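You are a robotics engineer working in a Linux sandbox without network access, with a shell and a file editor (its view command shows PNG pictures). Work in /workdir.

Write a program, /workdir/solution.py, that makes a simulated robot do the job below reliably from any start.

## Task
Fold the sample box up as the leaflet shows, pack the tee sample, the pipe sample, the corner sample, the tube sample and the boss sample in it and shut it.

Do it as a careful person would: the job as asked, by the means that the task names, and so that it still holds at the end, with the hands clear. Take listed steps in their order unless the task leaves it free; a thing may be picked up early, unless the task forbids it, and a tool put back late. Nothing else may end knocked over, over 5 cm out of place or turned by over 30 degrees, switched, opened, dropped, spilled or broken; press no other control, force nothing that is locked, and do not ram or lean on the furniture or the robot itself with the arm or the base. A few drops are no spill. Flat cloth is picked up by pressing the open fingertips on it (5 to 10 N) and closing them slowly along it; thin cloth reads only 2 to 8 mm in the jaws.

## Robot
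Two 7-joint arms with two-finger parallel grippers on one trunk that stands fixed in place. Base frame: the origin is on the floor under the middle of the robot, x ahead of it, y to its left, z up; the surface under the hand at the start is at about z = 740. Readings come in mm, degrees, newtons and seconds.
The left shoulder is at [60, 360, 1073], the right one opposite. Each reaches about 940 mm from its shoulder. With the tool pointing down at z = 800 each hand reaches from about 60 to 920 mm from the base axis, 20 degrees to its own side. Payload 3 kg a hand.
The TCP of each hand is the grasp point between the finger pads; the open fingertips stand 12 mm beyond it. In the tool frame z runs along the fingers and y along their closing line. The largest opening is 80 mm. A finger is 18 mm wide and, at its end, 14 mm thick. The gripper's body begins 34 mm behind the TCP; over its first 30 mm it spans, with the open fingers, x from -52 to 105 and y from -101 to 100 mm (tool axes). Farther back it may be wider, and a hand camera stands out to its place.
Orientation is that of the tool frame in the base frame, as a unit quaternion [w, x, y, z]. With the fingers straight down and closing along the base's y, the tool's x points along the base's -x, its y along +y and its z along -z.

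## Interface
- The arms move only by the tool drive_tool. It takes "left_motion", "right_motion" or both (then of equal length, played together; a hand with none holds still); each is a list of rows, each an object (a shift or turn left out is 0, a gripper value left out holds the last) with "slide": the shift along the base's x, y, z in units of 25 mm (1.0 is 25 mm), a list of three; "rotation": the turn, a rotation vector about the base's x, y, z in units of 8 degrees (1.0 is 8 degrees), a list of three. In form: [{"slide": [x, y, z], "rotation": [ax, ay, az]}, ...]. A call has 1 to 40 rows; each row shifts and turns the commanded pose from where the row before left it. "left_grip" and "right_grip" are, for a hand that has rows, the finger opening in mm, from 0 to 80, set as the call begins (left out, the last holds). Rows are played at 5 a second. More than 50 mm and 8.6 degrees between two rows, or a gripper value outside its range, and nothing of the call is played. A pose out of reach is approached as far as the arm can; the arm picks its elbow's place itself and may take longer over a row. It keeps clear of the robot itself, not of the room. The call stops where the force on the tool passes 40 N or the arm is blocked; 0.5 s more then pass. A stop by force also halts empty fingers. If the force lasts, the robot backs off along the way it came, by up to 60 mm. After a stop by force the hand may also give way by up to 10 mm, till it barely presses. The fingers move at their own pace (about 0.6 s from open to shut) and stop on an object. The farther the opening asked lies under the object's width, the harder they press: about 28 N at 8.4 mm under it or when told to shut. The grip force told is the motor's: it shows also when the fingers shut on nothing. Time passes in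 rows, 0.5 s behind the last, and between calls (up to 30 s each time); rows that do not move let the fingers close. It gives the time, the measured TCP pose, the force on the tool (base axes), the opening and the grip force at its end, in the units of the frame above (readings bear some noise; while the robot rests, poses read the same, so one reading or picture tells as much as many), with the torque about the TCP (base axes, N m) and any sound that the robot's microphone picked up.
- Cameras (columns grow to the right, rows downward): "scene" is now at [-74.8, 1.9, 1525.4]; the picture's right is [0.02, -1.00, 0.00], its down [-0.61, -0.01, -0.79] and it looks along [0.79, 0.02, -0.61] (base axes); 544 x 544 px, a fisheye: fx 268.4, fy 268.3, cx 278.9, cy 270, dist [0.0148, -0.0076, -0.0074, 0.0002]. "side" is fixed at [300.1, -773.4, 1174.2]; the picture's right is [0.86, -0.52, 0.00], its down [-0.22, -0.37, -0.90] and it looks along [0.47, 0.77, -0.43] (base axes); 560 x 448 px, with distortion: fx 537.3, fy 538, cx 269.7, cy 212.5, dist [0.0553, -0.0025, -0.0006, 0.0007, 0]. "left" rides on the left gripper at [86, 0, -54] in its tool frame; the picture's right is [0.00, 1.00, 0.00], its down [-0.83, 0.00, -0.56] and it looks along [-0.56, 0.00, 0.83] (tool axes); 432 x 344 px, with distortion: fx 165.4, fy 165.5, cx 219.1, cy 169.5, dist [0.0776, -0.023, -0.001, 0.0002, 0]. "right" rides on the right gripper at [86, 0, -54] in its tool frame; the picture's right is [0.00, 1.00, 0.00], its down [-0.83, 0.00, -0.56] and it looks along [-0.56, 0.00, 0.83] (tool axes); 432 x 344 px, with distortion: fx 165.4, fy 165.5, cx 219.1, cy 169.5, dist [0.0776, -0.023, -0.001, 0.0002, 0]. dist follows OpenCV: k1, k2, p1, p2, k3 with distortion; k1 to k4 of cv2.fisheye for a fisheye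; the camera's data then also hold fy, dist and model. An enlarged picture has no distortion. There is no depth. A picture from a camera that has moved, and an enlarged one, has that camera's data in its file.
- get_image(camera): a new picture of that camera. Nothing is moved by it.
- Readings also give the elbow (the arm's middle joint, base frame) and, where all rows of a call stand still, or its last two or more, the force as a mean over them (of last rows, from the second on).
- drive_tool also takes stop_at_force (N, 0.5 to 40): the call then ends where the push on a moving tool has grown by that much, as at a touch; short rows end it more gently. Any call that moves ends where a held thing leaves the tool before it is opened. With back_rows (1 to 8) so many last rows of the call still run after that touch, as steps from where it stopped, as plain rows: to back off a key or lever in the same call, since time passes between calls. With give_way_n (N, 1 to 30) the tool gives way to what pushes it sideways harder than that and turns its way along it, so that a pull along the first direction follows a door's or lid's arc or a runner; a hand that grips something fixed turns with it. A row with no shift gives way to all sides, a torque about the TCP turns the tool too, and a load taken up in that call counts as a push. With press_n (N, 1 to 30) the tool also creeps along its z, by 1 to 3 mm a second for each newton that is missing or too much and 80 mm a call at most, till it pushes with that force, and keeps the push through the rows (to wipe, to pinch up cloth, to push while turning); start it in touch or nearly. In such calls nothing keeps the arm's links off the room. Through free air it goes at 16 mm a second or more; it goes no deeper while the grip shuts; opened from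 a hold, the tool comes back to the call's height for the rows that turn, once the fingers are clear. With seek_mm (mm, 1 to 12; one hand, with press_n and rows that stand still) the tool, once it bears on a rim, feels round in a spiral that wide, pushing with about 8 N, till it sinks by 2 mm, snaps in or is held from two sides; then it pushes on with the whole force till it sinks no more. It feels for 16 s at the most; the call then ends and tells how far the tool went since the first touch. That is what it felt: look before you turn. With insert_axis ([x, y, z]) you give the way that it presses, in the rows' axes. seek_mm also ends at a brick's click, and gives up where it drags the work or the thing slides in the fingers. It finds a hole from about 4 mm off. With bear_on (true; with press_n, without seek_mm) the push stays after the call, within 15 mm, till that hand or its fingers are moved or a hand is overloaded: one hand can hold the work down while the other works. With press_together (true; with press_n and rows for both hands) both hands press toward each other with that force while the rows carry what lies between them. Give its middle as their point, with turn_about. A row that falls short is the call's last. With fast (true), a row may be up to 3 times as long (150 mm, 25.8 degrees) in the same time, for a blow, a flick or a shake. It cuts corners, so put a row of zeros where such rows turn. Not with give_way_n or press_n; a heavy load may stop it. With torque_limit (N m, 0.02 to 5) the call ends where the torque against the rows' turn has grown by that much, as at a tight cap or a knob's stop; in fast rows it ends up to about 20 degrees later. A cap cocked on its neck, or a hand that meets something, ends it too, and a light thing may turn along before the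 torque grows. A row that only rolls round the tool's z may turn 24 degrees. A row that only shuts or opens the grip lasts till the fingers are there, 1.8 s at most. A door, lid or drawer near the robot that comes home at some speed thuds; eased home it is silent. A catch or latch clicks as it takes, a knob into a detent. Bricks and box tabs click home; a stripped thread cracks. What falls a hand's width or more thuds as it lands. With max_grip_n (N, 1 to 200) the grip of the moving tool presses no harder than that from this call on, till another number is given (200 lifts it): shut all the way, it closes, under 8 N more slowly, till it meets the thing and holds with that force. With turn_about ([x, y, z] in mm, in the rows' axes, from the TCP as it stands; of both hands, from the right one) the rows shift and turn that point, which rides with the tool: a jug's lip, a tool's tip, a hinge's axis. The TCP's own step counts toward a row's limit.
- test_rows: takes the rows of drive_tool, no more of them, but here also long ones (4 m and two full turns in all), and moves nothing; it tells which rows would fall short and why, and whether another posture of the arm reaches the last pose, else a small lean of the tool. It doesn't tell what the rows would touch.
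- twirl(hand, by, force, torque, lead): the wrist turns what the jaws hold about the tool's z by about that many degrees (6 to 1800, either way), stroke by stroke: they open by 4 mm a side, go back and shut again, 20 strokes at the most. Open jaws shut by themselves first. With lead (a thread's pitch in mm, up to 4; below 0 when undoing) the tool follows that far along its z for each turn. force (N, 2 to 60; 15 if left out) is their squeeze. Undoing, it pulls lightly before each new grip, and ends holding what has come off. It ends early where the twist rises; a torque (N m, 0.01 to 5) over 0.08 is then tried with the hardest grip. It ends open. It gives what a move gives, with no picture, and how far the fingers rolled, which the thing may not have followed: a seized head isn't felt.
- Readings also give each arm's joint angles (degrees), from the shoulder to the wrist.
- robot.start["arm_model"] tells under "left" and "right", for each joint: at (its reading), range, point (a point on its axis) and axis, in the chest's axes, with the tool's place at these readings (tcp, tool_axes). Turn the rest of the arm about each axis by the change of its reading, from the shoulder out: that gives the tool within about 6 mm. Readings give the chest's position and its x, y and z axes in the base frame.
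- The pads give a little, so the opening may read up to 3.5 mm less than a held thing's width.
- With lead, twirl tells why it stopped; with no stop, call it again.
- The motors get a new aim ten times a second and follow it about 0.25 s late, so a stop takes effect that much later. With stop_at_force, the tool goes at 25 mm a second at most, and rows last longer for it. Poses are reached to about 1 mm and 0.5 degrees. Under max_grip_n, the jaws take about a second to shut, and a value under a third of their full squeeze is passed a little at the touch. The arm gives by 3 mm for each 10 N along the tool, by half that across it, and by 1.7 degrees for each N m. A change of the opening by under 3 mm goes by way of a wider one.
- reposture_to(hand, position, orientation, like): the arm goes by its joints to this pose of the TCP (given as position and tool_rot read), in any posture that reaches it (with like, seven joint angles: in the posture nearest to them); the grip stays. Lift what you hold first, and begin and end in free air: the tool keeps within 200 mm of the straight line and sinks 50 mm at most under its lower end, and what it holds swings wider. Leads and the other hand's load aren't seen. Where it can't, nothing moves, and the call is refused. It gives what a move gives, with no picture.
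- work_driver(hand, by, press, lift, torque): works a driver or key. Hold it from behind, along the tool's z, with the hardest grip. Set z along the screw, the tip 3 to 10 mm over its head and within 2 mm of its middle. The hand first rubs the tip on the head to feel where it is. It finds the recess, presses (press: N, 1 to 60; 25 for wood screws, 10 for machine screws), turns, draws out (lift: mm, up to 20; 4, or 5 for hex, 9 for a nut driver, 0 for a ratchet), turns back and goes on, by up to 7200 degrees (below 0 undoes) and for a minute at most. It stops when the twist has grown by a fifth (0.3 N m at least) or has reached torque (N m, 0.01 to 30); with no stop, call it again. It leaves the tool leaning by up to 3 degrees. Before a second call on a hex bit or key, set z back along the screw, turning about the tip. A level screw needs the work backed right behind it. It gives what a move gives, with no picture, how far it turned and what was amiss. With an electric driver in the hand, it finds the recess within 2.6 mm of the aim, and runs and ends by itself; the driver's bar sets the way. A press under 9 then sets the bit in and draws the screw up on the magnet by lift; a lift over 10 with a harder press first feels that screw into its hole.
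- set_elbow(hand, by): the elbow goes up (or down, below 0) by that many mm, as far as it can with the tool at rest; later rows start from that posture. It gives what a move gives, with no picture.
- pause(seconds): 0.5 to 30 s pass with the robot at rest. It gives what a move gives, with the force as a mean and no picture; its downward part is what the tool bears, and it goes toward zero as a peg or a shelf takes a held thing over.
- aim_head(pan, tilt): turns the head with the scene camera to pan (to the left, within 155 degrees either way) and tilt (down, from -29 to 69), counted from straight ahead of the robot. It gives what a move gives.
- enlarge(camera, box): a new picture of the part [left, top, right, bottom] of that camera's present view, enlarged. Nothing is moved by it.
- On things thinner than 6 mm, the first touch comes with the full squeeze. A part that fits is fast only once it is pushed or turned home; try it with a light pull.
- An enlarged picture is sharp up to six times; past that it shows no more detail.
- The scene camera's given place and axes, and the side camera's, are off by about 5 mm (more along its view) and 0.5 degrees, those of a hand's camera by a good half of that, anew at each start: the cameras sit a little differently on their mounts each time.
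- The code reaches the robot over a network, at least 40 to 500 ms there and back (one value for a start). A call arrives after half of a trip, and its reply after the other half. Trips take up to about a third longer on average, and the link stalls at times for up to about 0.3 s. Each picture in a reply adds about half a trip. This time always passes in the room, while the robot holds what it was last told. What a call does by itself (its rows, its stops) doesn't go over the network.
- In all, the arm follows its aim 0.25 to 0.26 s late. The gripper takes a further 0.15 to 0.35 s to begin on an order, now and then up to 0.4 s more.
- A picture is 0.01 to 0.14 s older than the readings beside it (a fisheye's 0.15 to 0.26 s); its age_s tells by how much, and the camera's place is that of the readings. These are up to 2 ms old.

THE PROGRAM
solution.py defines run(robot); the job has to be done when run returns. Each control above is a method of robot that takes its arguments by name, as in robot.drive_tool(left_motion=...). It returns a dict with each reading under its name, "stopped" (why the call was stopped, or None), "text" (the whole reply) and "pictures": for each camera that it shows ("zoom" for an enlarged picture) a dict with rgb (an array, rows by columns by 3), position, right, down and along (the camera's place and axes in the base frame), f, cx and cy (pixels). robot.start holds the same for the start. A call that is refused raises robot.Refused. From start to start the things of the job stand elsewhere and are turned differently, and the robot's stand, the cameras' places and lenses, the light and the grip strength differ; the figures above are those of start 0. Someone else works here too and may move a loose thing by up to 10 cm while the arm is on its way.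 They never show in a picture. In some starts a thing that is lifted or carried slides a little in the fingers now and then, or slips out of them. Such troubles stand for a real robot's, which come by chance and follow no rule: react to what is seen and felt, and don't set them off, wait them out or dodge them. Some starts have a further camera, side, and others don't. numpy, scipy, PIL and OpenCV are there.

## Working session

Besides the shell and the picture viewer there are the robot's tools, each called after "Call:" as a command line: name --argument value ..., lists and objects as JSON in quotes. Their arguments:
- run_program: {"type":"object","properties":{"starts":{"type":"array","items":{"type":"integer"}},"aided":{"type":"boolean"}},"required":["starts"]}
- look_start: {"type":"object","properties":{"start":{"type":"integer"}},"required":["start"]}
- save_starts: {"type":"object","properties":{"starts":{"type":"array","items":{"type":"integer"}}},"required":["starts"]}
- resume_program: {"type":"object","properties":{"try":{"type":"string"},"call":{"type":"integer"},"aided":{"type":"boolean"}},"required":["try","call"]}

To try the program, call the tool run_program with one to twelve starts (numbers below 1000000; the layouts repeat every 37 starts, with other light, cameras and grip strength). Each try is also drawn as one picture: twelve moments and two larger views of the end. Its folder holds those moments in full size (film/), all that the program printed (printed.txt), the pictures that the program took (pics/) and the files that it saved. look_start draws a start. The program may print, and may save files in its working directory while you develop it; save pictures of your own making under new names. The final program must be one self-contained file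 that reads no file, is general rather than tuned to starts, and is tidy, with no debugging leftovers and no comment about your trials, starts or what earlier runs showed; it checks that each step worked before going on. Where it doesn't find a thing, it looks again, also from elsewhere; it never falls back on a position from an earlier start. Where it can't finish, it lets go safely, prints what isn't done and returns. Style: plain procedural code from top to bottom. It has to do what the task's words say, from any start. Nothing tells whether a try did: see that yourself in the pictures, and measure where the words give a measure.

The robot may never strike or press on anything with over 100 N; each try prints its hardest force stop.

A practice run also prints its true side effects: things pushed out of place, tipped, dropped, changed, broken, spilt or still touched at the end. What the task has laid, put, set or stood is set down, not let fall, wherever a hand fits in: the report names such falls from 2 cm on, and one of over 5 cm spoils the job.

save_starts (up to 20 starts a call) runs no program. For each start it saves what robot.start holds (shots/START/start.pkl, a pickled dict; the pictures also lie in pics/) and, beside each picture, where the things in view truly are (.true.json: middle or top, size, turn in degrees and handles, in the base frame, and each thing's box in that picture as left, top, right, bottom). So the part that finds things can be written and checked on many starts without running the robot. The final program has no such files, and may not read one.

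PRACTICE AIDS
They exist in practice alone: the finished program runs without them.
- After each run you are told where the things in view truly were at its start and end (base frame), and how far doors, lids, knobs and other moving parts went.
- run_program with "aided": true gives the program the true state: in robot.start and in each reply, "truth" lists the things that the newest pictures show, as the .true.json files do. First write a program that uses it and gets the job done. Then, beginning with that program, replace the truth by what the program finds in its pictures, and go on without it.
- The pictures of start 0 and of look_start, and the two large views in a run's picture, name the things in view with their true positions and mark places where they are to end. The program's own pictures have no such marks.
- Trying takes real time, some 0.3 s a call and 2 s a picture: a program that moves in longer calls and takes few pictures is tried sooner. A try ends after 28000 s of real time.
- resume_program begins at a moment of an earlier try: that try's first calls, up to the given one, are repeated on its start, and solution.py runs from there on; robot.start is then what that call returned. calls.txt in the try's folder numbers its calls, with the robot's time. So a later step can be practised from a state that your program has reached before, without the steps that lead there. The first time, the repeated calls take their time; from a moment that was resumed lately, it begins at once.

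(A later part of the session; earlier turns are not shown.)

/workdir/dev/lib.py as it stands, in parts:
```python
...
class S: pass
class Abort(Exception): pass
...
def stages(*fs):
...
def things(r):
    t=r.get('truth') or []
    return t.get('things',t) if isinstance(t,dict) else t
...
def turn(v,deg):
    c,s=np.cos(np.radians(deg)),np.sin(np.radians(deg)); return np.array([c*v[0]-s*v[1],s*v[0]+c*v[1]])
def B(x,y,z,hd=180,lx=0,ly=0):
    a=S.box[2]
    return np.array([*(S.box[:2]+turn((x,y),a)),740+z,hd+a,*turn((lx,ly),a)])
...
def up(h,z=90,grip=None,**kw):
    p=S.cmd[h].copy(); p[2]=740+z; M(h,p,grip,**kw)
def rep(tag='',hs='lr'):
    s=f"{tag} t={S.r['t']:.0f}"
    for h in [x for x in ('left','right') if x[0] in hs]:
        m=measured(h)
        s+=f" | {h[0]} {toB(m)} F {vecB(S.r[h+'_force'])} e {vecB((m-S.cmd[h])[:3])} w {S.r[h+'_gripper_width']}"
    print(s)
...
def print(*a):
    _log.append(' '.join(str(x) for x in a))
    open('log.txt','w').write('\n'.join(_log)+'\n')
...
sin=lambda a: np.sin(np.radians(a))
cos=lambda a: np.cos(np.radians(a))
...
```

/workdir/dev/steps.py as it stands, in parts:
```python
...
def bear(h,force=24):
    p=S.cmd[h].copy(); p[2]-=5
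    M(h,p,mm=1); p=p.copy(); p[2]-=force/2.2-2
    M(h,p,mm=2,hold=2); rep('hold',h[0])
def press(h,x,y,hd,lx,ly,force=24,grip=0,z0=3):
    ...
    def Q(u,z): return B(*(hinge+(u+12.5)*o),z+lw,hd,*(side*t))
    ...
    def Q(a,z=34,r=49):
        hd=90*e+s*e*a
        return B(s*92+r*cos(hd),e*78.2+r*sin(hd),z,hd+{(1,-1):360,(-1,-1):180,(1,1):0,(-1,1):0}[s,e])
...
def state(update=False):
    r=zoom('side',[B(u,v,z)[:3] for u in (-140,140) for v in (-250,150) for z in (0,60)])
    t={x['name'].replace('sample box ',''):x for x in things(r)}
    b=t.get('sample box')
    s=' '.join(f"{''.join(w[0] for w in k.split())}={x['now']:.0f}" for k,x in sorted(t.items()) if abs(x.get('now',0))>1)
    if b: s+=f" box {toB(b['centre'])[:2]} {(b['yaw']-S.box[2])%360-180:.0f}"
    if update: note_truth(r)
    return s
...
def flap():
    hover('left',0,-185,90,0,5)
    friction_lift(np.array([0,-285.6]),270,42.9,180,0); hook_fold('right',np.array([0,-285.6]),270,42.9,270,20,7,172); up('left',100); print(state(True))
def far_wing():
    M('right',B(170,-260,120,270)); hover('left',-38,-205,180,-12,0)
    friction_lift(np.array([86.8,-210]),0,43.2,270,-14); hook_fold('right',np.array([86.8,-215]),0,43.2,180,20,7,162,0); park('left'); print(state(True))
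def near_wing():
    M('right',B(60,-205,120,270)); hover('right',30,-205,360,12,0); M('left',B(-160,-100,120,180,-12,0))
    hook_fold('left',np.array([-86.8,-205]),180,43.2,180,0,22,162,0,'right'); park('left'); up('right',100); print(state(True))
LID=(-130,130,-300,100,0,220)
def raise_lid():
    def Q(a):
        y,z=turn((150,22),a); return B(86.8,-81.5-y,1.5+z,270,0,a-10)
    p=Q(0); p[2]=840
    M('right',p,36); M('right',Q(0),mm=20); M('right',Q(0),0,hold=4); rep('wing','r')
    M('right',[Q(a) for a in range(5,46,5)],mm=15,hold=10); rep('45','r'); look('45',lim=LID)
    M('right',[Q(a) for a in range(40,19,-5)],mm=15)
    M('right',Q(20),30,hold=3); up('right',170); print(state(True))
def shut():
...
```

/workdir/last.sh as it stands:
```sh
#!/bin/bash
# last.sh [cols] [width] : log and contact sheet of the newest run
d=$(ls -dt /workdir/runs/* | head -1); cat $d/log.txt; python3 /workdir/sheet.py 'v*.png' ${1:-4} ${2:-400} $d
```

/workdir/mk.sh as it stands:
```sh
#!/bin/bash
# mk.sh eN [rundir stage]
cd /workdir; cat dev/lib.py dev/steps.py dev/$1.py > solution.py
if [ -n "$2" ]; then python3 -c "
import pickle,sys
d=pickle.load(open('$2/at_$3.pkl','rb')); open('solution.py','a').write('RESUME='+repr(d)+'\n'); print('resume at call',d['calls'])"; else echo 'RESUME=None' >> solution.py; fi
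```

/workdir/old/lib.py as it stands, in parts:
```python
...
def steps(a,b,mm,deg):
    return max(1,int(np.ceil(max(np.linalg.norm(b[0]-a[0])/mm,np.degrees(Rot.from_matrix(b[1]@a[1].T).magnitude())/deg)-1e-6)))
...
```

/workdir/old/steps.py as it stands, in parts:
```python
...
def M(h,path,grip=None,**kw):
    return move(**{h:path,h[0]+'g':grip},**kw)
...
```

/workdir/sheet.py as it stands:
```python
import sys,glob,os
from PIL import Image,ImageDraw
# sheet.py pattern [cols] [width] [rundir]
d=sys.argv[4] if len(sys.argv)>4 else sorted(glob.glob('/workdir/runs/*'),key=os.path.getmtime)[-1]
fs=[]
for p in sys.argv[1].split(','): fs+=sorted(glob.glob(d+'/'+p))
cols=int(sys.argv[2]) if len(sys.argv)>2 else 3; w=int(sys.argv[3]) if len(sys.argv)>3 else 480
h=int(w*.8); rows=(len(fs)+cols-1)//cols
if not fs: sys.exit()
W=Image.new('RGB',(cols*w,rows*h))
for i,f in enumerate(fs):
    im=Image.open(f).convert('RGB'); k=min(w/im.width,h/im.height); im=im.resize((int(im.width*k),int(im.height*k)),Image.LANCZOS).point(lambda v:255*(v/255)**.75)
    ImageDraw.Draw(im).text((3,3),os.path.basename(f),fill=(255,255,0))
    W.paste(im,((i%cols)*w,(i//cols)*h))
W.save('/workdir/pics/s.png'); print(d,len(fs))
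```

View /workdir/runs/037_start10/film.png

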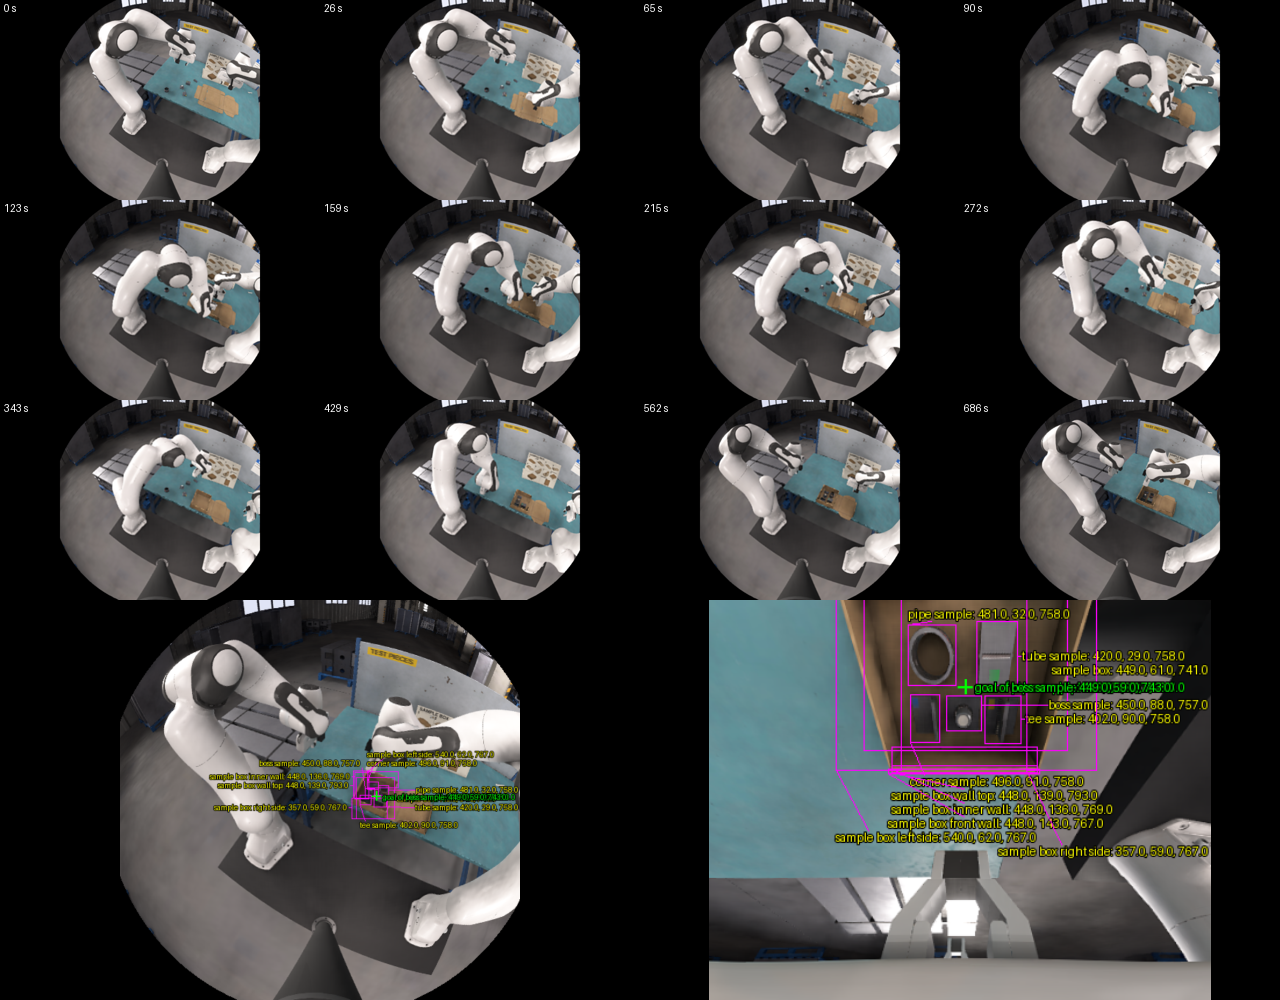

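View /workdir/pics/steps1.png

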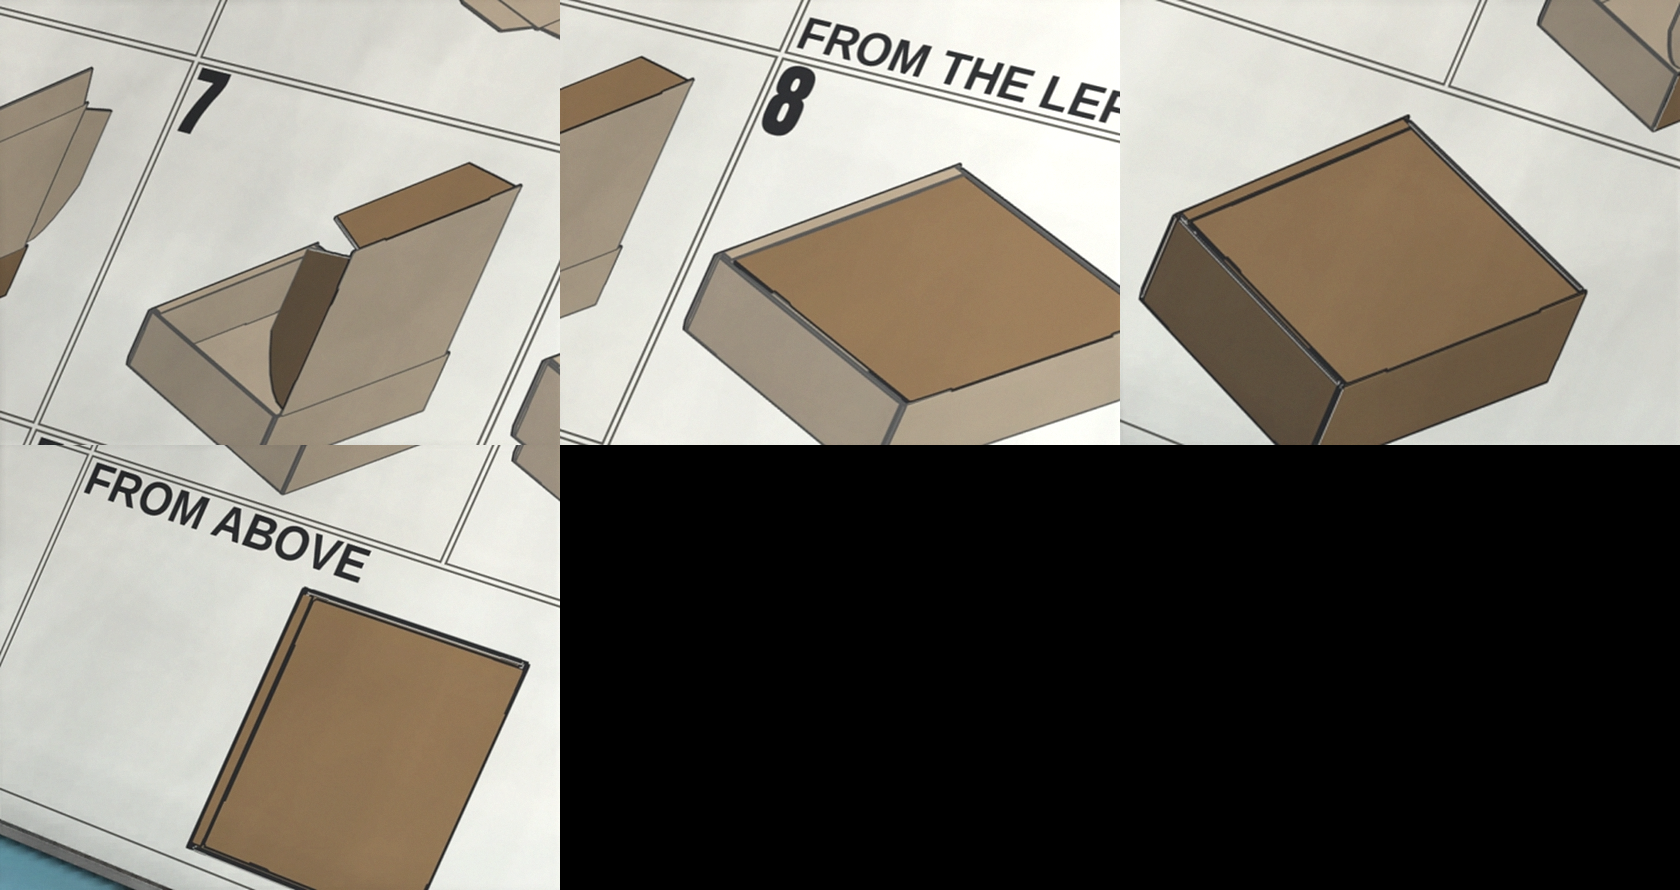

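```bash
cd /workdir && ls shots/10 shots/10/pics; python3 - <<'E'
import json,glob
seen={}
for f in glob.glob('shots/10/pics/*.true.json'):
    t=json.load(open(f))
    t=t.get('things',t) if isinstance(t,dict) else t
    for x in t: seen[x['name']]=x
for k,v in seen.items(): print(v)
E
```

```text
shots/10:
pics
start.pkl

shots/10/pics:
000_left.json
000_left.png
000_left.true.json
000_right.json
000_right.png
000_right.true.json
000_scene.json
000_scene.png
000_scene.true.json
000_side.json
000_side.png
000_side.true.json
{'name': 'sample box', 'centre': [580.0, -180.0, 741.0], 'size': [183.0, 163.0, 3.0], 'yaw': -178.0, 'tilt': 0, 'foot_top_z': [740.0, 743.0], 'box': [-9, 68, 90, 163]}
{'name': 'tee sample', 'centre': [473.0, 99.0, 755.0], 'size': [44.0, 38.0, 30.0], 'yaw': 21.0, 'tilt': 0, 'foot_top_z': [740.0, 770.0], 'box': [138, 42, 173, 82]}
{'name': 'sample box inside', 'top': [580.0, -182.0, 743.0], 'size': [156.0, 126.0], 'yaw': -178.0}
{'name': 'pipe sample', 'centre': [426.0, 270.0, 755.0], 'size': [42.0, 42.0, 30.0], 'yaw': 73.0, 'tilt': 0, 'foot_top_z': [740.0, 770.0], 'box': [247, 3, 280, 45]}
{'name': 'corner sample', 'centre': [703.0, 52.0, 755.0], 'size': [44.0, 32.0, 30.0], 'yaw': 73.0, 'tilt': 0, 'foot_top_z': [740.0, 770.0], 'box': [145, 165, 168, 179]}
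{'name': 'tube sample', 'centre': [616.0, 116.0, 755.0], 'size': [46.0, 30.0, 30.0], 'yaw': -82.0, 'tilt': 0, 'foot_top_z': [740.0, 770.0], 'box': [163, 133, 191, 154]}
{'name': 'boss sample', 'centre': [539.0, 154.0, 754.0], 'size': [40.0, 40.0, 28.0], 'yaw': 12.0, 'tilt': 0, 'foot_top_z': [740.0, 768.0], 'box': [179, 91, 205, 118]}
{'name': 'sample box right side', 'centre': [463.0, -185.0, 741.0], 'moves': 'turns', 'axis': [-0.04, 1.0, 0.0], 'pivot': [488.0, -184.0, 741.0], 'now': 0.0, 'shut_open': [90.0, 0.0], 'box': [-9, 30, 36, 70]}
{'name': 'sample box right back ear', 'centre': [468.0, -292.0, 741.0], 'handles': [[473.0, -314.0, 741.0]], 'moves': 'turns', 'axis': [-1.0, -0.04, 0.0], 'pivot': [466.0, -264.0, 741.0], 'now': 0.0, 'shut_open': [90.0, 0.0]}
{'name': 'sample box right front ear', 'centre': [458.0, -78.0, 741.0], 'handles': [[462.0, -55.0, 741.0]], 'moves': 'turns', 'axis': [1.0, 0.04, 0.0], 'pivot': [459.0, -107.0, 741.0], 'now': -0.0, 'shut_open': [90.0, 0.0], 'box': [16, 30, 71, 67]}
{'name': 'sample box back wall', 'centre': [584.0, -288.0, 741.0], 'moves': 'turns', 'axis': [-1.0, -0.04, 0.0], 'pivot': [583.0, -262.0, 741.0], 'now': -0.0, 'shut_open': [90.0, 0.0], 'box': [-9, 130, 18, 163]}
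{'name': 'sample box front wall', 'centre': [575.0, -73.0, 741.0], 'moves': 'turns', 'axis': [1.0, 0.04, 0.0], 'pivot': [576.0, -99.0, 741.0], 'now': -0.0, 'shut_open': [90.0, 0.0], 'box': [37, 65, 114, 161]}
{'name': 'sample box wall top', 'centre': [574.0, -44.0, 741.0], 'moves': 'turns', 'axis': [1.0, 0.04, 0.0], 'pivot': [574.0, -48.0, 741.0], 'now': -0.0, 'shut_open': [90.0, 0.0], 'box': [69, 69, 116, 159]}
{'name': 'sample box inner wall', 'centre': [573.0, -16.0, 741.0], 'handles': [[572.0, 1.0, 741.0]], 'moves': 'turns', 'axis': [1.0, 0.04, 0.0], 'pivot': [574.0, -41.0, 741.0], 'now': -0.0, 'shut_open': [90.0, 0.0], 'box': [73, 69, 137, 159]}
{'name': 'sample box left side', 'centre': [697.0, -175.0, 741.0], 'moves': 'turns', 'axis': [0.04, -1.0, 0.0], 'pivot': [671.0, -177.0, 741.0], 'now': 0.0, 'shut_open': [90.0, 0.0], 'box': [20, 160, 100, 180]}
{'name': 'sample box right lid wing', 'centre': [482.0, -397.0, 741.0], 'handles': [[468.0, -410.0, 741.0]], 'moves': 'turns', 'axis': [-0.04, 1.0, 0.0], 'pivot': [502.0, -393.0, 741.0], 'now': 0.0, 'shut_open': [90.0, 0.0]}
```

```bash
cd /workdir && cat > dev/e12.py <<'E'
def end():
    print(state(True)); far_wing()
def main():
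    stages(end,raise_lid,shut)
E
./mk.sh e12 runs/036_start10 end
```

```text
resume at call 232
```

Call:
resume_program --try "runs/036_start10" --call 232 --aided true

```text
start 10: the program ran to its end; ended at 740 s after 54 calls; force stops 0; side effects: none; picture: runs/038_start10/film.png
truly, at the start (base frame, mm): sample box middle [580.0, -180.0, 741.0], turned -178.0 degrees; tee sample middle [473.0, 99.0, 755.0], turned 21.0 degrees; sample box inside top [580.0, -182.0, 743.0], turned -178.0 degrees; pipe sample middle [426.0, 270.0, 755.0], turned 73.0 degrees; corner sample middle [703.0, 52.0, 755.0], turned 73.0 degrees; tube sample middle [616.0, 116.0, 755.0], turned -82.0 degrees; boss sample middle [539.0, 154.0, 754.0], turned 12.0 degrees; sample box right side middle [463.0, -185.0, 741.0], turned to 0.0 degrees (shut 90.0, open 0.0); sample box right back ear middle [468.0, -292.0, 741.0], turned to 0.0 degrees (shut 90.0, open 0.0); sample box right front ear middle [458.0, -78.0, 741.0], turned to -0.0 degrees (shut 90.0, open 0.0); sample box back wall middle [584.0, -288.0, 741.0], turned to -0.0 degrees (shut 90.0, open 0.0); sample box front wall middle [575.0, -73.0, 741.0], turned to -0.0 degrees (shut 90.0, open 0.0); sample box wall top middle [574.0, -44.0, 741.0], turned to -0.0 degrees (shut 90.0, open 0.0); sample box inner wall middle [573.0, -16.0, 741.0], turned to -0.0 degrees (shut 90.0, open 0.0); sample box left side middle [697.0, -175.0, 741.0], turned to 0.0 degrees (shut 90.0, open 0.0); sample box right lid wing middle [482.0, -397.0, 741.0], turned to 0.0 degrees (shut 90.0, open 0.0)
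truly, at the end (base frame, mm): sample box middle [447.0, 61.0, 741.0], turned -179.0 degrees; tee sample middle [401.0, 89.0, 758.0], turned 91.0 degrees; sample box inside top [447.0, 59.0, 743.0], turned -179.0 degrees; pipe sample middle [480.0, 30.0, 758.0], turned 73.0 degrees; corner sample middle [495.0, 91.0, 758.0], turned 92.0 degrees; tube sample middle [418.0, 28.0, 758.0], turned -89.0 degrees; boss sample middle [449.0, 87.0, 757.0], turned -89.0 degrees; sample box lid flap middle [448.0, 5.0, 919.0], turned to 101.2 degrees (shut 90.0, open 0.0); sample box wall top middle [446.0, 139.0, 793.0], turned to 78.9 degrees (shut 90.0, open 0.0); sample box lid middle [449.0, -34.0, 855.0], turned to 54.8 degrees (shut 90.0, open 0.0); sample box right lid wing middle [364.0, -15.0, 853.0], turned to 97.4 degrees (shut 90.0, open 0.0); sample box left lid wing middle [535.0, -12.0, 853.0], turned to 90.2 degrees (shut 90.0, open 0.0); sample box inner wall middle [446.0, 136.0, 769.0], turned to 100.1 degrees (shut 90.0, open 0.0); sample box front wall middle [446.0, 143.0, 767.0], turned to 89.6 degrees (shut 90.0, open 0.0); sample box right front ear middle [384.0, 138.0, 767.0], turned to 89.6 degrees (shut 90.0, open 0.0); sample box left side middle [539.0, 62.0, 767.0], turned to 90.2 degrees (shut 90.0, open 0.0)
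truly, parts that move: sample box right side turns from 90 (shut) to 0 (open) degrees: 0 at the start, 0 to 88.7 on the way, 88.7 at the end; sample box right back ear turns from 90 (shut) to 0 (open) degrees: 0 at the start, 0 to 90 on the way, 90 at the end; sample box right front ear turns from 90 (shut) to 0 (open) degrees: -0 at the start, -0 to 89.6 on the way, 89.6 at the end; sample box back wall turns from 90 (shut) to 0 (open) degrees: -0 at the start, -0.1 to 90.5 on the way, 90.5 at the end; sample box front wall turns from 90 (shut) to 0 (open) degrees: -0 at the start, -0 to 89.6 on the way, 89.6 at the end; sample box wall top turns from 90 (shut) to 0 (open) degrees: -0 at the start, -0 to 78.9 on the way, 78.9 at the end; sample box inner wall turns from 90 (shut) to 0 (open) degrees: -0 at the start, -0 to 100.1 on the way, 100.1 at the end; sample box left side turns from 90 (shut) to 0 (open) degrees: 0 at the start, 0 to 90.3 on the way, 90.2 at the end
```

```bash
cd /workdir && ./last.sh
```

```text
## end 233
lbe=90 llw=2 ls=90 lf=102 rbe=90 rlw=98 rs=89 box [-5.   0.1] 0
table t=623 | r [ 147.  -210.6    2.3] F [-1.1 -0.3  5.7] e [0. 0. 0.] w 0.2
hold t=627 | l [ -36.9 -204.4    4.6] F [-5.   7.  27.4] e [ 1.1  0.6 13.4] w 0.0
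push t=629 | l [ -36.9 -204.5    4.6] F [-6.9  7.5 28.1] e [ 1.1  0.5 13.4] w 0.0 | r [ 142.6 -209.6    2.6] F [8.3 0.7 3.7] e [0. 0. 0.] w 0.2
lift t=632 | l [ -36.9 -204.6    4.6] F [-7.2  8.2 29.2] e [ 1.1  0.4 13.4] w 0.0 | r [ 124.5 -209.4   36.7] F [ 5.7 -2.   0.1] e [2.2 0.6 0.7] w 0.2
  [1 stage1] lbe=90 llw=24 ls=90 lf=102 rbe=90 rlw=98 rs=89 box [0. 0. 2.] yaw 0 tilt 0
90 t=643 | l [ -36.7 -204.8    4.6] F [-5.6  8.6 28.2] e [ 1.3  0.2 13.4] w 0.0 | r [  94.6 -215.    32.3] F [ 3.7 -1.  -0.1] e [-1.1  0.   2. ] w 0.2
over t=652 | l [ -36.6 -205.2    4.7] F [-4.7  7.7 27.2] e [ 1.4 -0.2 13.5] w 0.0 | r [  65.1 -214.4   14.7] F [ 1.8 -0.   5.8] e [-0.   0.6  3.8] w 0.2
  [2 over] lbe=90 llw=155 ls=90 lf=102 rbe=90 rlw=98 rs=89 box [0. 0. 1.] yaw 0 tilt 0
lbe=90 llw=91 ls=90 lf=102 rbe=90 rlw=98 wt=79 box [0. 0.] 0
## raise_lid 252
wing t=669 | r [  85.  -231.4   24.4] F [ 1.7  0.5 -0.2] e [-1.8  0.1  0.9] w 2.6
45 t=674 | r [  84.3 -170.5  122.6] F [ 0.1  1.2 -1.2] e [-2.5  1.5 -0.5] w 2.6
  [3 45] bw=36 lbe=90 llw=90 ls=90 l=8 lf=102 rbe=90 rlw=98 rs=89 box [-1.9  5.   4. ] yaw 0 tilt 1
bw=10 lbe=90 llw=90 ls=90 l=-1 lf=102 rbe=90 rlw=98 wt=79 box [-2.  0.] 0
## shut 261
60 t=688 | r [  -0.8 -184.8  161.3] F [ 0.8 -1.1  0.1] e [-0.8  0.1  0. ] w 0.0
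  [4 60] bw=52 lbe=90 llw=90 ls=90 l=11 lf=102 rbe=90 rlw=98 rs=89 box [0. 2. 1.] yaw 0 tilt 0
90 t=691 | r [ -1.8 -87.  187.6] F [ 0.3 -0.2 -0.6] e [-1.8  1.8  1.1] w 0.0
  [5 90] bw=83 lbe=90 llw=90 ls=90 l=10 lf=102 rbe=90 rlw=98 rs=89 box [0. 2. 1.] yaw 0 tilt 0
110 t=694 | r [ -3.4 -41.3 180.2] F [ 0.2  0.2 -1. ] e [-3.4  1.   1.1] w 0.0
  [6 110] bw=90 lbe=90 llw=90 l=19 lf=101 rbe=90 rlw=98 rs=89 wt=79 box [0. 2. 1.] yaw 0 tilt 0
130 t=696 | r [  0.6  -1.7 155.2] F [-0.4 -0.9  1. ] e [ 0.6 -0.7 -0.7] w 0.0
  [7 130] bw=90 fw=90 iw=100 llw=90 ls=90 l=39 lf=101 rlw=98 wt=79 box [0. 2. 1.] yaw 0 tilt 0
150 t=699 | r [  2.   29.1 119.7] F [ 0.7 -0.4  0. ] e [ 2.  -0.5 -0.4] w 0.0
  [8 150] fw=90 iw=100 llw=90 ls=90 l=60 lf=101 rfe=90 rlw=97 wt=79 box [0. 2. 1.] yaw 0 tilt 0
162 t=702 | r [ 1.7 41.3 93.9] F [0.2 1.  0.6] e [ 1.7  0.  -0.3] w 0.0
  [9 162] fw=90 iw=100 llw=90 ls=90 l=72 lf=101 rfe=90 rlw=97 wt=79 box [0. 2. 1.] yaw 0 tilt 0
170 t=704 | r [ 1.8 46.5 75.3] F [ 0.3 -0.2  1.1] e [ 1.8  0.6 -0.5] w 0.0
  [10 170] fw=90 iw=100 llw=90 ls=90 l=80 lf=101 rfe=90 rlw=97 wt=79 box [0. 2. 1.] yaw 0 tilt 0
176 t=706 | r [ 1.7 48.1 61.3] F [-0.1  1.3  1.1] e [ 1.7  0.5 -0.4] w 0.0
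  [11 176] fw=90 iw=100 llw=90 ls=90 l=87 lf=101 rfe=90 rlw=97 wt=79 box [0. 2. 1.] yaw 0 tilt 0
182 t=708 | r [ 1.8 47.9 49.3] F [-0.9 -0.5  4. ] e [ 1.8 -0.1  0.2] w 0.0
  [12 182] fw=90 iw=100 llw=90 ls=90 l=92 lf=101 rfe=90 rlw=97 wt=79 box [0. 2. 1.] yaw 0 tilt 0
0.0, 0.0001], [0.0, 1.0, 0.0], [-0.0001, 0.0, 1.0]]
head pan, tilt: [28.4, 57.4]
  [13 free] fw=90 iw=100 llw=90 ls=90 l=55 lf=101 rfe=90 rlw=97 wt=79 box [0. 2. 1.] yaw 0 tilt 0
  [14 later] fw=90 iw=100 llw=90 ls=90 l=55 lf=101 rfe=90 rlw=97 wt=79 box [0. 2. 1.] yaw 0 tilt 0
/workdir/runs/038_start10 14
```

```bash
cd /workdir
python3 - <<'E'
s=open('dev/steps.py').read()
s=s.replace("0,43.2,180,20,7,162,0)","0,43.2,180,20,7,WING,0)").replace("180,43.2,180,0,22,162,0,'right')","180,43.2,180,0,22,WING,0,'right')").replace("42.9,270,20,7,172)","42.9,270,20,7,FLAP)")
s=s.replace("""        y,z=turn((150,22),a); return B(86.8,-81.5-y,1.5+z,270,0,a-10)
    p=Q(0); p[2]=840
    M('right',p,36); M('right',Q(0),mm=20); M('right',Q(0),0,hold=4); rep('wing','r')""","""        y,z=turn((150,20*cos(22)),a); return B(86.8+20*sin(22),-81.5-y,1.5+z,270,22*cos(a),a*.6-10)
    p=Q(0); p[2]=840; p[:2]+=turn((30,0),S.box[2])
    M('right',p,44); M('right',Q(0),mm=20); M('right',Q(0),0,hold=4); rep('wing','r')""")
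s=s.replace("M('right',Q(20),30,hold=3); up('right',170)","M('right',Q(20),44,hold=3); M('right',S.cmd['right']+[35,0,90,0,0,0])")
s+='''
def angles():
    r=S.robot.get_image(camera='side'); t={x['name'].replace('sample box ',''):x for x in things(r)}
    return t
def until(f,name):
    for _ in range(3):
        f(); state(True)
        if S.T[name]['now']>30: return
    raise Abort(name)
'''
s=s.replace("LID=(-130,130,-300,100,0,220)","LID=(-130,130,-250,100,0,220)")
open('dev/steps.py','w').write(s)
E
cat > dev/e13.py <<'E'
WING=95; FLAP=172
_f,_w=flap,far_wing
def flap(): state(True); until(_f,'lid flap')
def far_wing(): until(_w,'left lid wing')
def main():
    stages(flap,far_wing,near_wing,raise_lid,shut)
E
./mk.sh e13 runs/036_start10 flap
```

```text
resume at call 182
```

Call:
resume_program --try "runs/036_start10" --call 182 --aided true

```text
start 10: the program ran to its end; ended at 580 s after 48 calls; force stops 2, the hardest at 42 N; side effects: sample box lid is still touched; picture: runs/039_start10/film.png
truly, at the start (base frame, mm): sample box middle [580.0, -180.0, 741.0], turned -178.0 degrees; tee sample middle [473.0, 99.0, 755.0], turned 21.0 degrees; sample box inside top [580.0, -182.0, 743.0], turned -178.0 degrees; pipe sample middle [426.0, 270.0, 755.0], turned 73.0 degrees; corner sample middle [703.0, 52.0, 755.0], turned 73.0 degrees; tube sample middle [616.0, 116.0, 755.0], turned -82.0 degrees; boss sample middle [539.0, 154.0, 754.0], turned 12.0 degrees; sample box right side middle [463.0, -185.0, 741.0], turned to 0.0 degrees (shut 90.0, open 0.0); sample box right back ear middle [468.0, -292.0, 741.0], turned to 0.0 degrees (shut 90.0, open 0.0); sample box right front ear middle [458.0, -78.0, 741.0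], turned to -0.0 degrees (shut 90.0, open 0.0); sample box back wall middle [584.0, -288.0, 741.0], turned to -0.0 degrees (shut 90.0, open 0.0); sample box front wall middle [575.0, -73.0, 741.0], turned to -0.0 degrees (shut 90.0, open 0.0); sample box wall top middle [574.0, -44.0, 741.0], turned to -0.0 degrees (shut 90.0, open 0.0); sample box inner wall middle [573.0, -16.0, 741.0], turned to -0.0 degrees (shut 90.0, open 0.0); sample box left side middle [697.0, -175.0, 741.0], turned to 0.0 degrees (shut 90.0, open 0.0); sample box right lid wing middle [482.0, -397.0, 741.0], turned to 0.0 degrees (shut 90.0, open 0.0)
truly, at the end (base frame, mm): sample box middle [450.0, 60.0, 741.0], turned -179.0 degrees; tee sample middle [404.0, 91.0, 758.0], turned 91.0 degrees; sample box inside top [450.0, 59.0, 743.0], turned -179.0 degrees; pipe sample middle [483.0, 32.0, 758.0], turned 74.0 degrees; corner sample middle [498.0, 91.0, 758.0], turned 91.0 degrees; tube sample middle [421.0, 29.0, 758.0], turned -89.0 degrees; boss sample middle [451.0, 88.0, 757.0], turned -89.0 degrees; sample box lid middle [453.0, -149.0, 741.0], turned to 0.0 degrees (shut 90.0, open 0.0); sample box right lid wing middle [346.0, -153.0, 742.0], turned to 0.4 degrees (shut 90.0, open 0.0); sample box left lid wing middle [552.0, -151.0, 757.0], turned to 52.4 degrees (shut 90.0, open 0.0); sample box lid flap middle [453.0, -221.0, 762.0], turned to 101.8 degrees (shut 90.0, open 0.0); sample box back wall middle [452.0, -47.0, 741.0], turned to -0.0 degrees (shut 90.0, open 0.0); sample box left back ear middle [514.0, -17.0, 767.0], turned to 90.2 degrees (shut 90.0, open 0.0); sample box right back ear middle [388.0, -19.0, 768.0], turned to 89.7 degrees (shut 90.0, open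 0.0); sample box left side middle [542.0, 61.0, 767.0], turned to 90.4 degrees (shut 90.0, open 0.0); sample box right side middle [358.0, 59.0, 767.0], turned to 88.7 degrees (shut 90.0, open 0.0)
truly, parts that move: sample box right side turns from 90 (shut) to 0 (open) degrees: 0 at the start, 0 to 142 on the way, 88.7 at the end; sample box right back ear turns from 90 (shut) to 0 (open) degrees: 0 at the start, -16.1 to 154 on the way, 89.7 at the end; sample box right front ear turns from 90 (shut) to 0 (open) degrees: -0 at the start, -16.2 to 155.9 on the way, 89.6 at the end; sample box back wall turns from 90 (shut) to 0 (open) degrees: -0 at the start, -3 to 9.4 on the way, -0 at the end; sample box front wall turns from 90 (shut) to 0 (open) degrees: -0 at the start, -0.2 to 91.1 on the way, 89.6 at the end; sample box wall top turns from 90 (shut) to 0 (open) degrees: -0 at the start, -0.2 to 87.8 on the way, 78.9 at the end; sample box inner wall turns from 90 (shut) to 0 (open) degrees: -0 at the start, -0 to 109 on the way, 100.1 at the end; sample box left side turns from 90 (shut) to 0 (open) degrees: 0 at the start, 0 to 143.6 on the way, 90.4 at the end
```

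```bash
cd /workdir && ./last.sh
```

```text
## flap 183
  stopped: stopped in row 4 (right hand): the force on the tool passed its limit at 40 N (the reading
table t=474 | r [   0.2 -344.4    1.6] F [0.5 0.  0.5] e [0. 0. 0.] w 1.7
hold t=478 | l [  -0.7 -185.8    3.5] F [-5.   5.7 20.9] e [-0.7 -0.8 13.3] w 0.1
push t=480 | l [  -0.9 -185.9    3.5] F [-4.6  5.2 21.9] e [-0.9 -0.9 13.3] w 0.1 | r [  -0.1 -339.8    0.3] F [  0.  -13.2   3.8] e [0. 0. 0.] w 0.1
lift t=483 | l [  -0.1 -185.2    4.2] F [-7.  12.  21.5] e [-0.1 -0.2 13.9] w 0.1 | r [  -1.5 -326.8   32.3] F [  2.9 -16.4  -7.2] e [-1.5 -5.8 -1.8] w 0.1
  [1 stage1] lbe=90 ls=90 lf=16 rbe=90 rs=89 box [0. 2. 1.] yaw 1 tilt 0
90 t=494 | l [  -0.2 -185.5    3.6] F [-3.8  6.2 20.3] e [-0.2 -0.5 13.4] w 0.1 | r [   1.  -294.2   30.3] F [ 1.4 -3.7 -0.2] e [1.  0.3 0.3] w 0.1
over t=504 | l [  -0.1 -185.7    3.6] F [-3.6  5.6 20.9] e [-0.1 -0.7 13.4] w 0.1 | r [   1.3 -262.6    9.5] F [-0.7 -3.1  5.6] e [1.3 0.  1.1] w 0.2
  [2 over] lbe=90 ls=90 lf=172 rbe=90 rs=89 box [0. 2. 1.] yaw 1 tilt 0
lbe=90 ls=90 lf=102 rbe=90 rs=89 box [0. 2.] 1
## far_wing 203
table t=524 | r [ 149.  -209.     2.3] F [-0.6 -0.7  3.2] e [0. 0. 0.] w 0.1
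hold t=528 | l [ -36.5 -204.7    4.6] F [-4.6 12.3 29.2] e [ 1.5  0.3 13.5] w 0.1
push t=531 | l [ -36.5 -204.7    4.6] F [-5.1 10.9 28.3] e [ 1.5  0.3 13.5] w 0.1 | r [ 142.7 -208.5    2.3] F [ 6.9 -0.4  2.9] e [0. 0. 0.] w 0.1
lift t=534 | l [ -36.6 -205.     4.6] F [-5.1 12.  31.3] e [ 1.4 -0.  13.5] w 0.1 | r [ 124.8 -208.8   37.2] F [ 5.7 -2.1  0. ] e [2.5 1.2 1.2] w 0.1
  [3 stage1] lbe=90 llw=24 ls=90 lf=102 rbe=90 rs=89 box [0. 0. 1.] yaw 0 tilt 0
90 t=544 | l [ -36.5 -205.5    4.4] F [-4.5 10.7 30.3] e [ 1.5 -0.5 13.3] w 0.1 | r [  97.8 -215.9   31.2] F [ 4.9  0.6 -0.9] e [ 2.1 -0.9  0.9] w 0.0
over t=550 | l [ -36.4 -205.7    4.5] F [-4.1 10.7 30.3] e [ 1.6 -0.7 13.3] w 0.1 | r [  94.4 -216.4   30.3] F [4.4 0.1 1.1] e [ 2.2 -1.4  0.3] w 0.0
  [4 over] lbe=90 llw=92 ls=90 lf=102 rbe=90 rs=89 box [-0. -1.  1.] yaw 0 tilt 0
lbe=90 llw=52 ls=90 lf=102 rbe=90 wt=79 box [-0. -1.] 0
## near_wing 222
  stopped: stopped in row 8 (right hand): the force on the tool passed its limit at 42 N (the reading
ABORT stopped
  [5 abort] lbe=90 llw=52 ls=90 lf=102 rbe=90 rs=89 box [0. 0. 1.] yaw 0 tilt 0
/workdir/runs/039_start10 5
```

```bash
cd /workdir && python3 - <<'E'
s=open('dev/steps.py').read()
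s=s.replace("""    M(h,p,mm=1); p=p.copy(); p[2]-=force/2.2-2
    M(h,p,mm=2,hold=2); rep('hold',h[0])""","""    M(h,p,mm=1,hold=2,soft=True)
    for _ in range(6):
        miss=force-S.r[h+'_force'][2]
        if miss<3: break
        M(h,S.cmd[h]-[0,0,miss/2.9,0,0,0],mm=1.5,hold=2,soft=True)
    rep('hold',h[0])""")
open('dev/steps.py','w').write(s)
E
./mk.sh e13 runs/036_start10 flap
```

```text
resume at call 182
```

Call:
resume_program --try "runs/036_start10" --call 182 --aided true

```text
start 10: the program ran to its end; ended at 683 s after 89 calls; force stops 0; side effects: none; picture: runs/040_start10/film.png
truly, at the start (base frame, mm): sample box middle [580.0, -180.0, 741.0], turned -178.0 degrees; tee sample middle [473.0, 99.0, 755.0], turned 21.0 degrees; sample box inside top [580.0, -182.0, 743.0], turned -178.0 degrees; pipe sample middle [426.0, 270.0, 755.0], turned 73.0 degrees; corner sample middle [703.0, 52.0, 755.0], turned 73.0 degrees; tube sample middle [616.0, 116.0, 755.0], turned -82.0 degrees; boss sample middle [539.0, 154.0, 754.0], turned 12.0 degrees; sample box right side middle [463.0, -185.0, 741.0], turned to 0.0 degrees (shut 90.0, open 0.0); sample box right back ear middle [468.0, -292.0, 741.0], turned to 0.0 degrees (shut 90.0, open 0.0); sample box right front ear middle [458.0, -78.0, 741.0], turned to -0.0 degrees (shut 90.0, open 0.0); sample box back wall middle [584.0, -288.0, 741.0], turned to -0.0 degrees (shut 90.0, open 0.0); sample box front wall middle [575.0, -73.0, 741.0], turned to -0.0 degrees (shut 90.0, open 0.0); sample box wall top middle [574.0, -44.0, 741.0], turned to -0.0 degrees (shut 90.0, open 0.0); sample box inner wall middle [573.0, -16.0, 741.0], turned to -0.0 degrees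 (shut 90.0, open 0.0); sample box left side middle [697.0, -175.0, 741.0], turned to 0.0 degrees (shut 90.0, open 0.0); sample box right lid wing middle [482.0, -397.0, 741.0], turned to 0.0 degrees (shut 90.0, open 0.0)
truly, at the end (base frame, mm): sample box middle [437.0, 62.0, 741.0], turned -176.0 degrees; tee sample middle [389.0, 90.0, 758.0], turned 94.0 degrees; sample box inside top [438.0, 60.0, 743.0], turned -176.0 degrees; pipe sample middle [471.0, 38.0, 758.0], turned 77.0 degrees; corner sample middle [484.0, 95.0, 758.0], turned 95.0 degrees; tube sample middle [411.0, 31.0, 758.0], turned -87.0 degrees; boss sample middle [437.0, 89.0, 757.0], turned -86.0 degrees; sample box wall top middle [432.0, 140.0, 793.0], turned to 78.9 degrees (shut 90.0, open 0.0); sample box inner wall middle [432.0, 136.0, 769.0], turned to 100.1 degrees (shut 90.0, open 0.0); sample box front wall middle [432.0, 143.0, 767.0], turned to 89.6 degrees (shut 90.0, open 0.0); sample box left front ear middle [494.0, 145.0, 767.0], turned to 89.6 degrees (shut 90.0, open 0.0); sample box right front ear middle [369.0, 136.0, 768.0], turned to 89.6 degrees (shut 90.0, open 0.0); sample box left side middle [529.0, 69.0, 767.0], turned to 90.3 degrees (shut 90.0, open 0.0); sample box right side middle [346.0, 55.0, 767.0], turned to 88.7 degrees (shut 90.0, open 0.0); sample box left back ear middle [506.0, -11.0, 767.0], turned to 90.2 degrees (shut 90.0, open 0.0); sample box right back ear middle [380.0, -21.0, 768.0], turned to 89.6 degrees (shut 90.0, open 0.0)
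truly, parts that move: sample box right side turns from 90 (shut) to 0 (open) degrees: 0 at the start, 0 to 88.8 on the way, 88.7 at the end; sample box right back ear turns from 90 (shut) to 0 (open) degrees: 0 at the start, 0 to 89.8 on the way, 89.6 at the end; sample box right front ear turns from 90 (shut) to 0 (open) degrees: -0 at the start, -0 to 89.6 on the way, 89.6 at the end; sample box back wall turns from 90 (shut) to 0 (open) degrees: -0 at the start, -0.1 to 10.7 on the way, 0 at the end; sample box front wall turns from 90 (shut) to 0 (open) degrees: -0 at the start, -0 to 89.6 on the way, 89.6 at the end; sample box wall top turns from 90 (shut) to 0 (open) degrees: -0 at the start, -0 to 78.9 on the way, 78.9 at the end; sample box inner wall turns from 90 (shut) to 0 (open) degrees: -0 at the start, -0 to 100.1 on the way, 100.1 at the end; sample box left side turns from 90 (shut) to 0 (open) degrees: 0 at the start, 0 to 90.5 on the way, 90.3 at the end
```

```bash
cd /workdir && ./last.sh
```

```text
## flap 183
table t=475 | r [   0.3 -344.2    0.5] F [-0.7  0.1  3.4] e [0. 0. 0.] w 0.2
hold t=481 | l [  -1.  -187.4    3.4] F [-9.   8.5 29.4] e [-1.  -2.4 15. ] w 0.1
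push t=484 | l [  -1.  -187.4    3.4] F [-9.   9.3 28.3] e [-1.  -2.4 15. ] w 0.1 | r [  -0.4 -341.8    0.3] F [ -0.6 -16.3   4.6] e [0. 0. 0.] w 0.2
lift t=486 | l [  -0.1 -186.5    4. ] F [-10.8  15.4  29. ] e [-0.1 -1.5 15.6] w 0.1 | r [  -0.3 -329.    31.8] F [  1.3 -22.   -4.4] e [-0.3 -8.  -2.3] w 0.2
  [1 stage1] lbe=90 ls=90 lf=18 rbe=90 rs=89 box [1. 0. 1.] yaw 1 tilt 0
90 t=497 | l [   0.2 -187.     3.5] F [-6.8 11.2 29.1] e [ 0.2 -2.  15.1] w 0.1 | r [   0.2 -293.9   29.1] F [-0.6 -3.2 -0.5] e [ 0.2  0.6 -0.9] w 0.2
over t=507 | l [   0.3 -187.1    3.4] F [-6.4  9.3 26.9] e [ 0.3 -2.1 15. ] w 0.1 | r [   0.1 -263.7    9.9] F [ 0.3 -3.8  5.2] e [ 0.1 -1.1  1.5] w 0.2
  [2 over] lbe=90 ls=90 lf=172 rbe=90 rs=89 box [1. 0. 1.] yaw 1 tilt 0
lbe=90 ls=90 lf=102 rbe=90 rs=89 box [1. 0.] 1
## far_wing 204
table t=527 | r [ 146.8 -208.     2.4] F [-1.6  0.7  5.3] e [0. 0. 0.] w 0.2
hold t=533 | l [ -39.7 -207.3    4.6] F [-8.9  9.2 27.3] e [-1.7 -2.3 12.1] w 0.1
push t=535 | l [ -39.6 -207.4    4.6] F [-8.8  8.7 27.3] e [-1.6 -2.4 12.1] w 0.1 | r [ 142.1 -207.8    2.6] F [8.3 0.6 3.2] e [0. 0. 0.] w 0.2
lift t=538 | l [ -39.6 -207.4    4.6] F [-8.5  9.6 27.6] e [-1.6 -2.4 12.1] w 0.1 | r [ 124.  -207.7   37.6] F [4.5 0.1 0.8] e [1.7 2.3 1.5] w 0.2
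  [3 stage1] lbe=90 llw=24 ls=90 lf=102 rbe=90 rs=89 box [0. 0. 1.] yaw 0 tilt 0
90 t=549 | l [ -39.4 -207.7    4.6] F [-7.   8.  27.7] e [-1.4 -2.7 12.1] w 0.1 | r [  98.2 -214.4   30.6] F [4.3 0.3 1.1] e [2.5 0.6 0.3] w 0.2
over t=555 | l [ -39.3 -207.8    4.6] F [-6.9  8.1 27. ] e [-1.3 -2.8 12.1] w 0.1 | r [  93.9 -214.1   30.4] F [3.4 0.2 0. ] e [1.6 0.9 0.4] w 0.2
  [4 over] lbe=90 llw=94 ls=90 lf=102 rbe=90 rs=89 box [-0. -1.  1.] yaw 0 tilt 0
lbe=90 llw=53 ls=90 lf=102 rbe=90 wt=79 box [-0. -1.] 0
## near_wing 223
hold t=583 | r [  31.3 -204.4    4.6] F [-3.3 -6.2 25.5] e [1.3 0.6 8.6] w 0.2
90 t=588 | l [ -98.1 -205.6   29.2] F [-4.4  0.5  0.5] e [-2.4 -0.6 -1.1] w 0.1 | r [  31.4 -204.3    4.6] F [-2.4 -4.7 23.7] e [1.4 0.7 8.6] w 0.2
over t=594 | l [ -94.5 -205.5   29.5] F [-2.8  0.3 -0.5] e [-2.3 -0.5 -0.5] w 0.1 | r [  31.6 -204.2    4.6] F [-2.8 -4.8 24.9] e [1.6 0.8 8.6] w 0.2
  [5 over] lbe=90 llw=53 ls=90 lf=102 rbe=90 rlw=95 rs=89 box [ 1. -0.  2.] yaw 0 tilt 0
lbe=90 llw=53 ls=90 lf=102 rbe=90 rlw=54 rs=89 box [1. 1.] 0
## raise_lid 237
wing t=612 | r [  94.7 -230.6   19.2] F [-0.7  0.3  2.6] e [ 0.4  0.9 -0.9] w 2.9
45 t=617 | r [  93.1 -174.2  118.9] F [-0.1 -1.  -2.7] e [-1.2  0.3 -1.8] w 2.7
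  [6 45] bw=11 lbe=90 llw=72 ls=90 l=2 lf=102 rbe=90 rlw=54 wt=79 box [-19.6  20.3  20. ] yaw 6 tilt 13
lbe=90 llw=53 ls=90 lf=102 rbe=90 rlw=54 wt=79 box [-14.   -0.8] 3
## shut 246
60 t=631 | r [  -1.4 -185.2  160.8] F [-0.7  0.2 -0.7] e [-1.4 -0.3 -0.5] w 0.0
  [7 60] lbe=90 llw=53 ls=90 lf=102 rbe=90 rlw=54 rs=89 box [-0.7  4.1  1. ] yaw 0 tilt 0
90 t=634 | r [ -0.1 -88.  185.8] F [ 0.7 -0.  -0.7] e [-0.1  0.8 -0.7] w 0.0
  [8 90] lbe=90 llw=53 ls=90 rbe=90 rlw=54 rs=89 wt=79 box [-0.7  4.1  1. ] yaw 0 tilt 0
110 t=637 | r [  0.5 -42.3 178.7] F [-0.   0.9 -0.3] e [ 0.5  0.1 -0.4] w 0.0
  [9 110] fw=90 iw=100 lbe=90 ls=90 rbe=90 rfe=90 rs=89 wt=79 box [-0.7  4.1  1. ] yaw 0 tilt 0
130 t=640 | r [  0.1  -1.6 155.3] F [ 0.2 -0.2 -0.4] e [ 0.1 -0.5 -0.7] w 0.0
  [10 130] fw=90 iw=100 lbe=90 lfe=90 ls=90 rbe=90 rfe=90 rs=89 wt=79 box [-0.7  4.1  1. ] yaw 0 tilt 0
150 t=643 | r [  0.   30.  118.8] F [0.5 0.9 0.8] e [ 0.   0.4 -1.3] w 0.0
  [11 150] fw=90 iw=100 lbe=90 lfe=90 ls=90 rbe=90 rfe=90 rs=89 wt=79 box [-0.7  4.1  1. ] yaw 0 tilt 0
162 t=645 | r [-1.  41.7 94. ] F [ 0.8 -0.5 -0.2] e [-1.   0.4 -0.2] w 0.0
  [12 162] fw=90 iw=100 lbe=90 lfe=90 ls=90 rbe=90 rfe=90 rs=89 wt=79 box [-0.7  4.1  1. ] yaw 0 tilt 0
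170 t=647 | r [-0.7 46.1 76.6] F [-0.5  0.3 -0.2] e [-0.7  0.2  0.8] w 0.0
  [13 170] fw=90 iw=100 lbe=90 lfe=90 ls=90 rbe=90 rfe=90 rs=89 wt=79 box [-0.7  4.1  1. ] yaw 0 tilt 0
176 t=649 | r [-0.7 48.5 62.2] F [ 0.4  0.1 -0.4] e [-0.7  0.9  0.5] w 0.0
  [14 176] fw=90 iw=100 lbe=90 lfe=90 ls=90 rbe=90 rfe=90 rs=89 wt=79 box [-0.7  4.1  1. ] yaw 0 tilt 0
182 t=651 | r [-0.6 47.7 49. ] F [-0.9 -0.   0.8] e [-0.6 -0.3 -0.1] w 0.0
  [15 182] fw=90 iw=100 lbe=90 lfe=90 ls=90 rbe=90 rfe=90 rs=89 wt=79 box [-0.7  4.1  1. ] yaw 0 tilt 0
[[1.0, 0.0, 0.0], [0.0, 1.0, 0.0], [0.0, 0.0, 1.0]]
head pan, tilt: [28.4, 57.4]
  [16 free] fw=90 iw=100 lbe=90 lfe=90 ls=90 rbe=90 rfe=90 rs=89 wt=79 box [-0.7  4.1  1. ] yaw 0 tilt 0
  [17 later] fw=90 iw=100 lbe=90 lfe=90 ls=90 rbe=90 rfe=90 rs=89 wt=79 box [-0.7  4.1  1. ] yaw 0 tilt 0
/workdir/runs/040_start10 17
```

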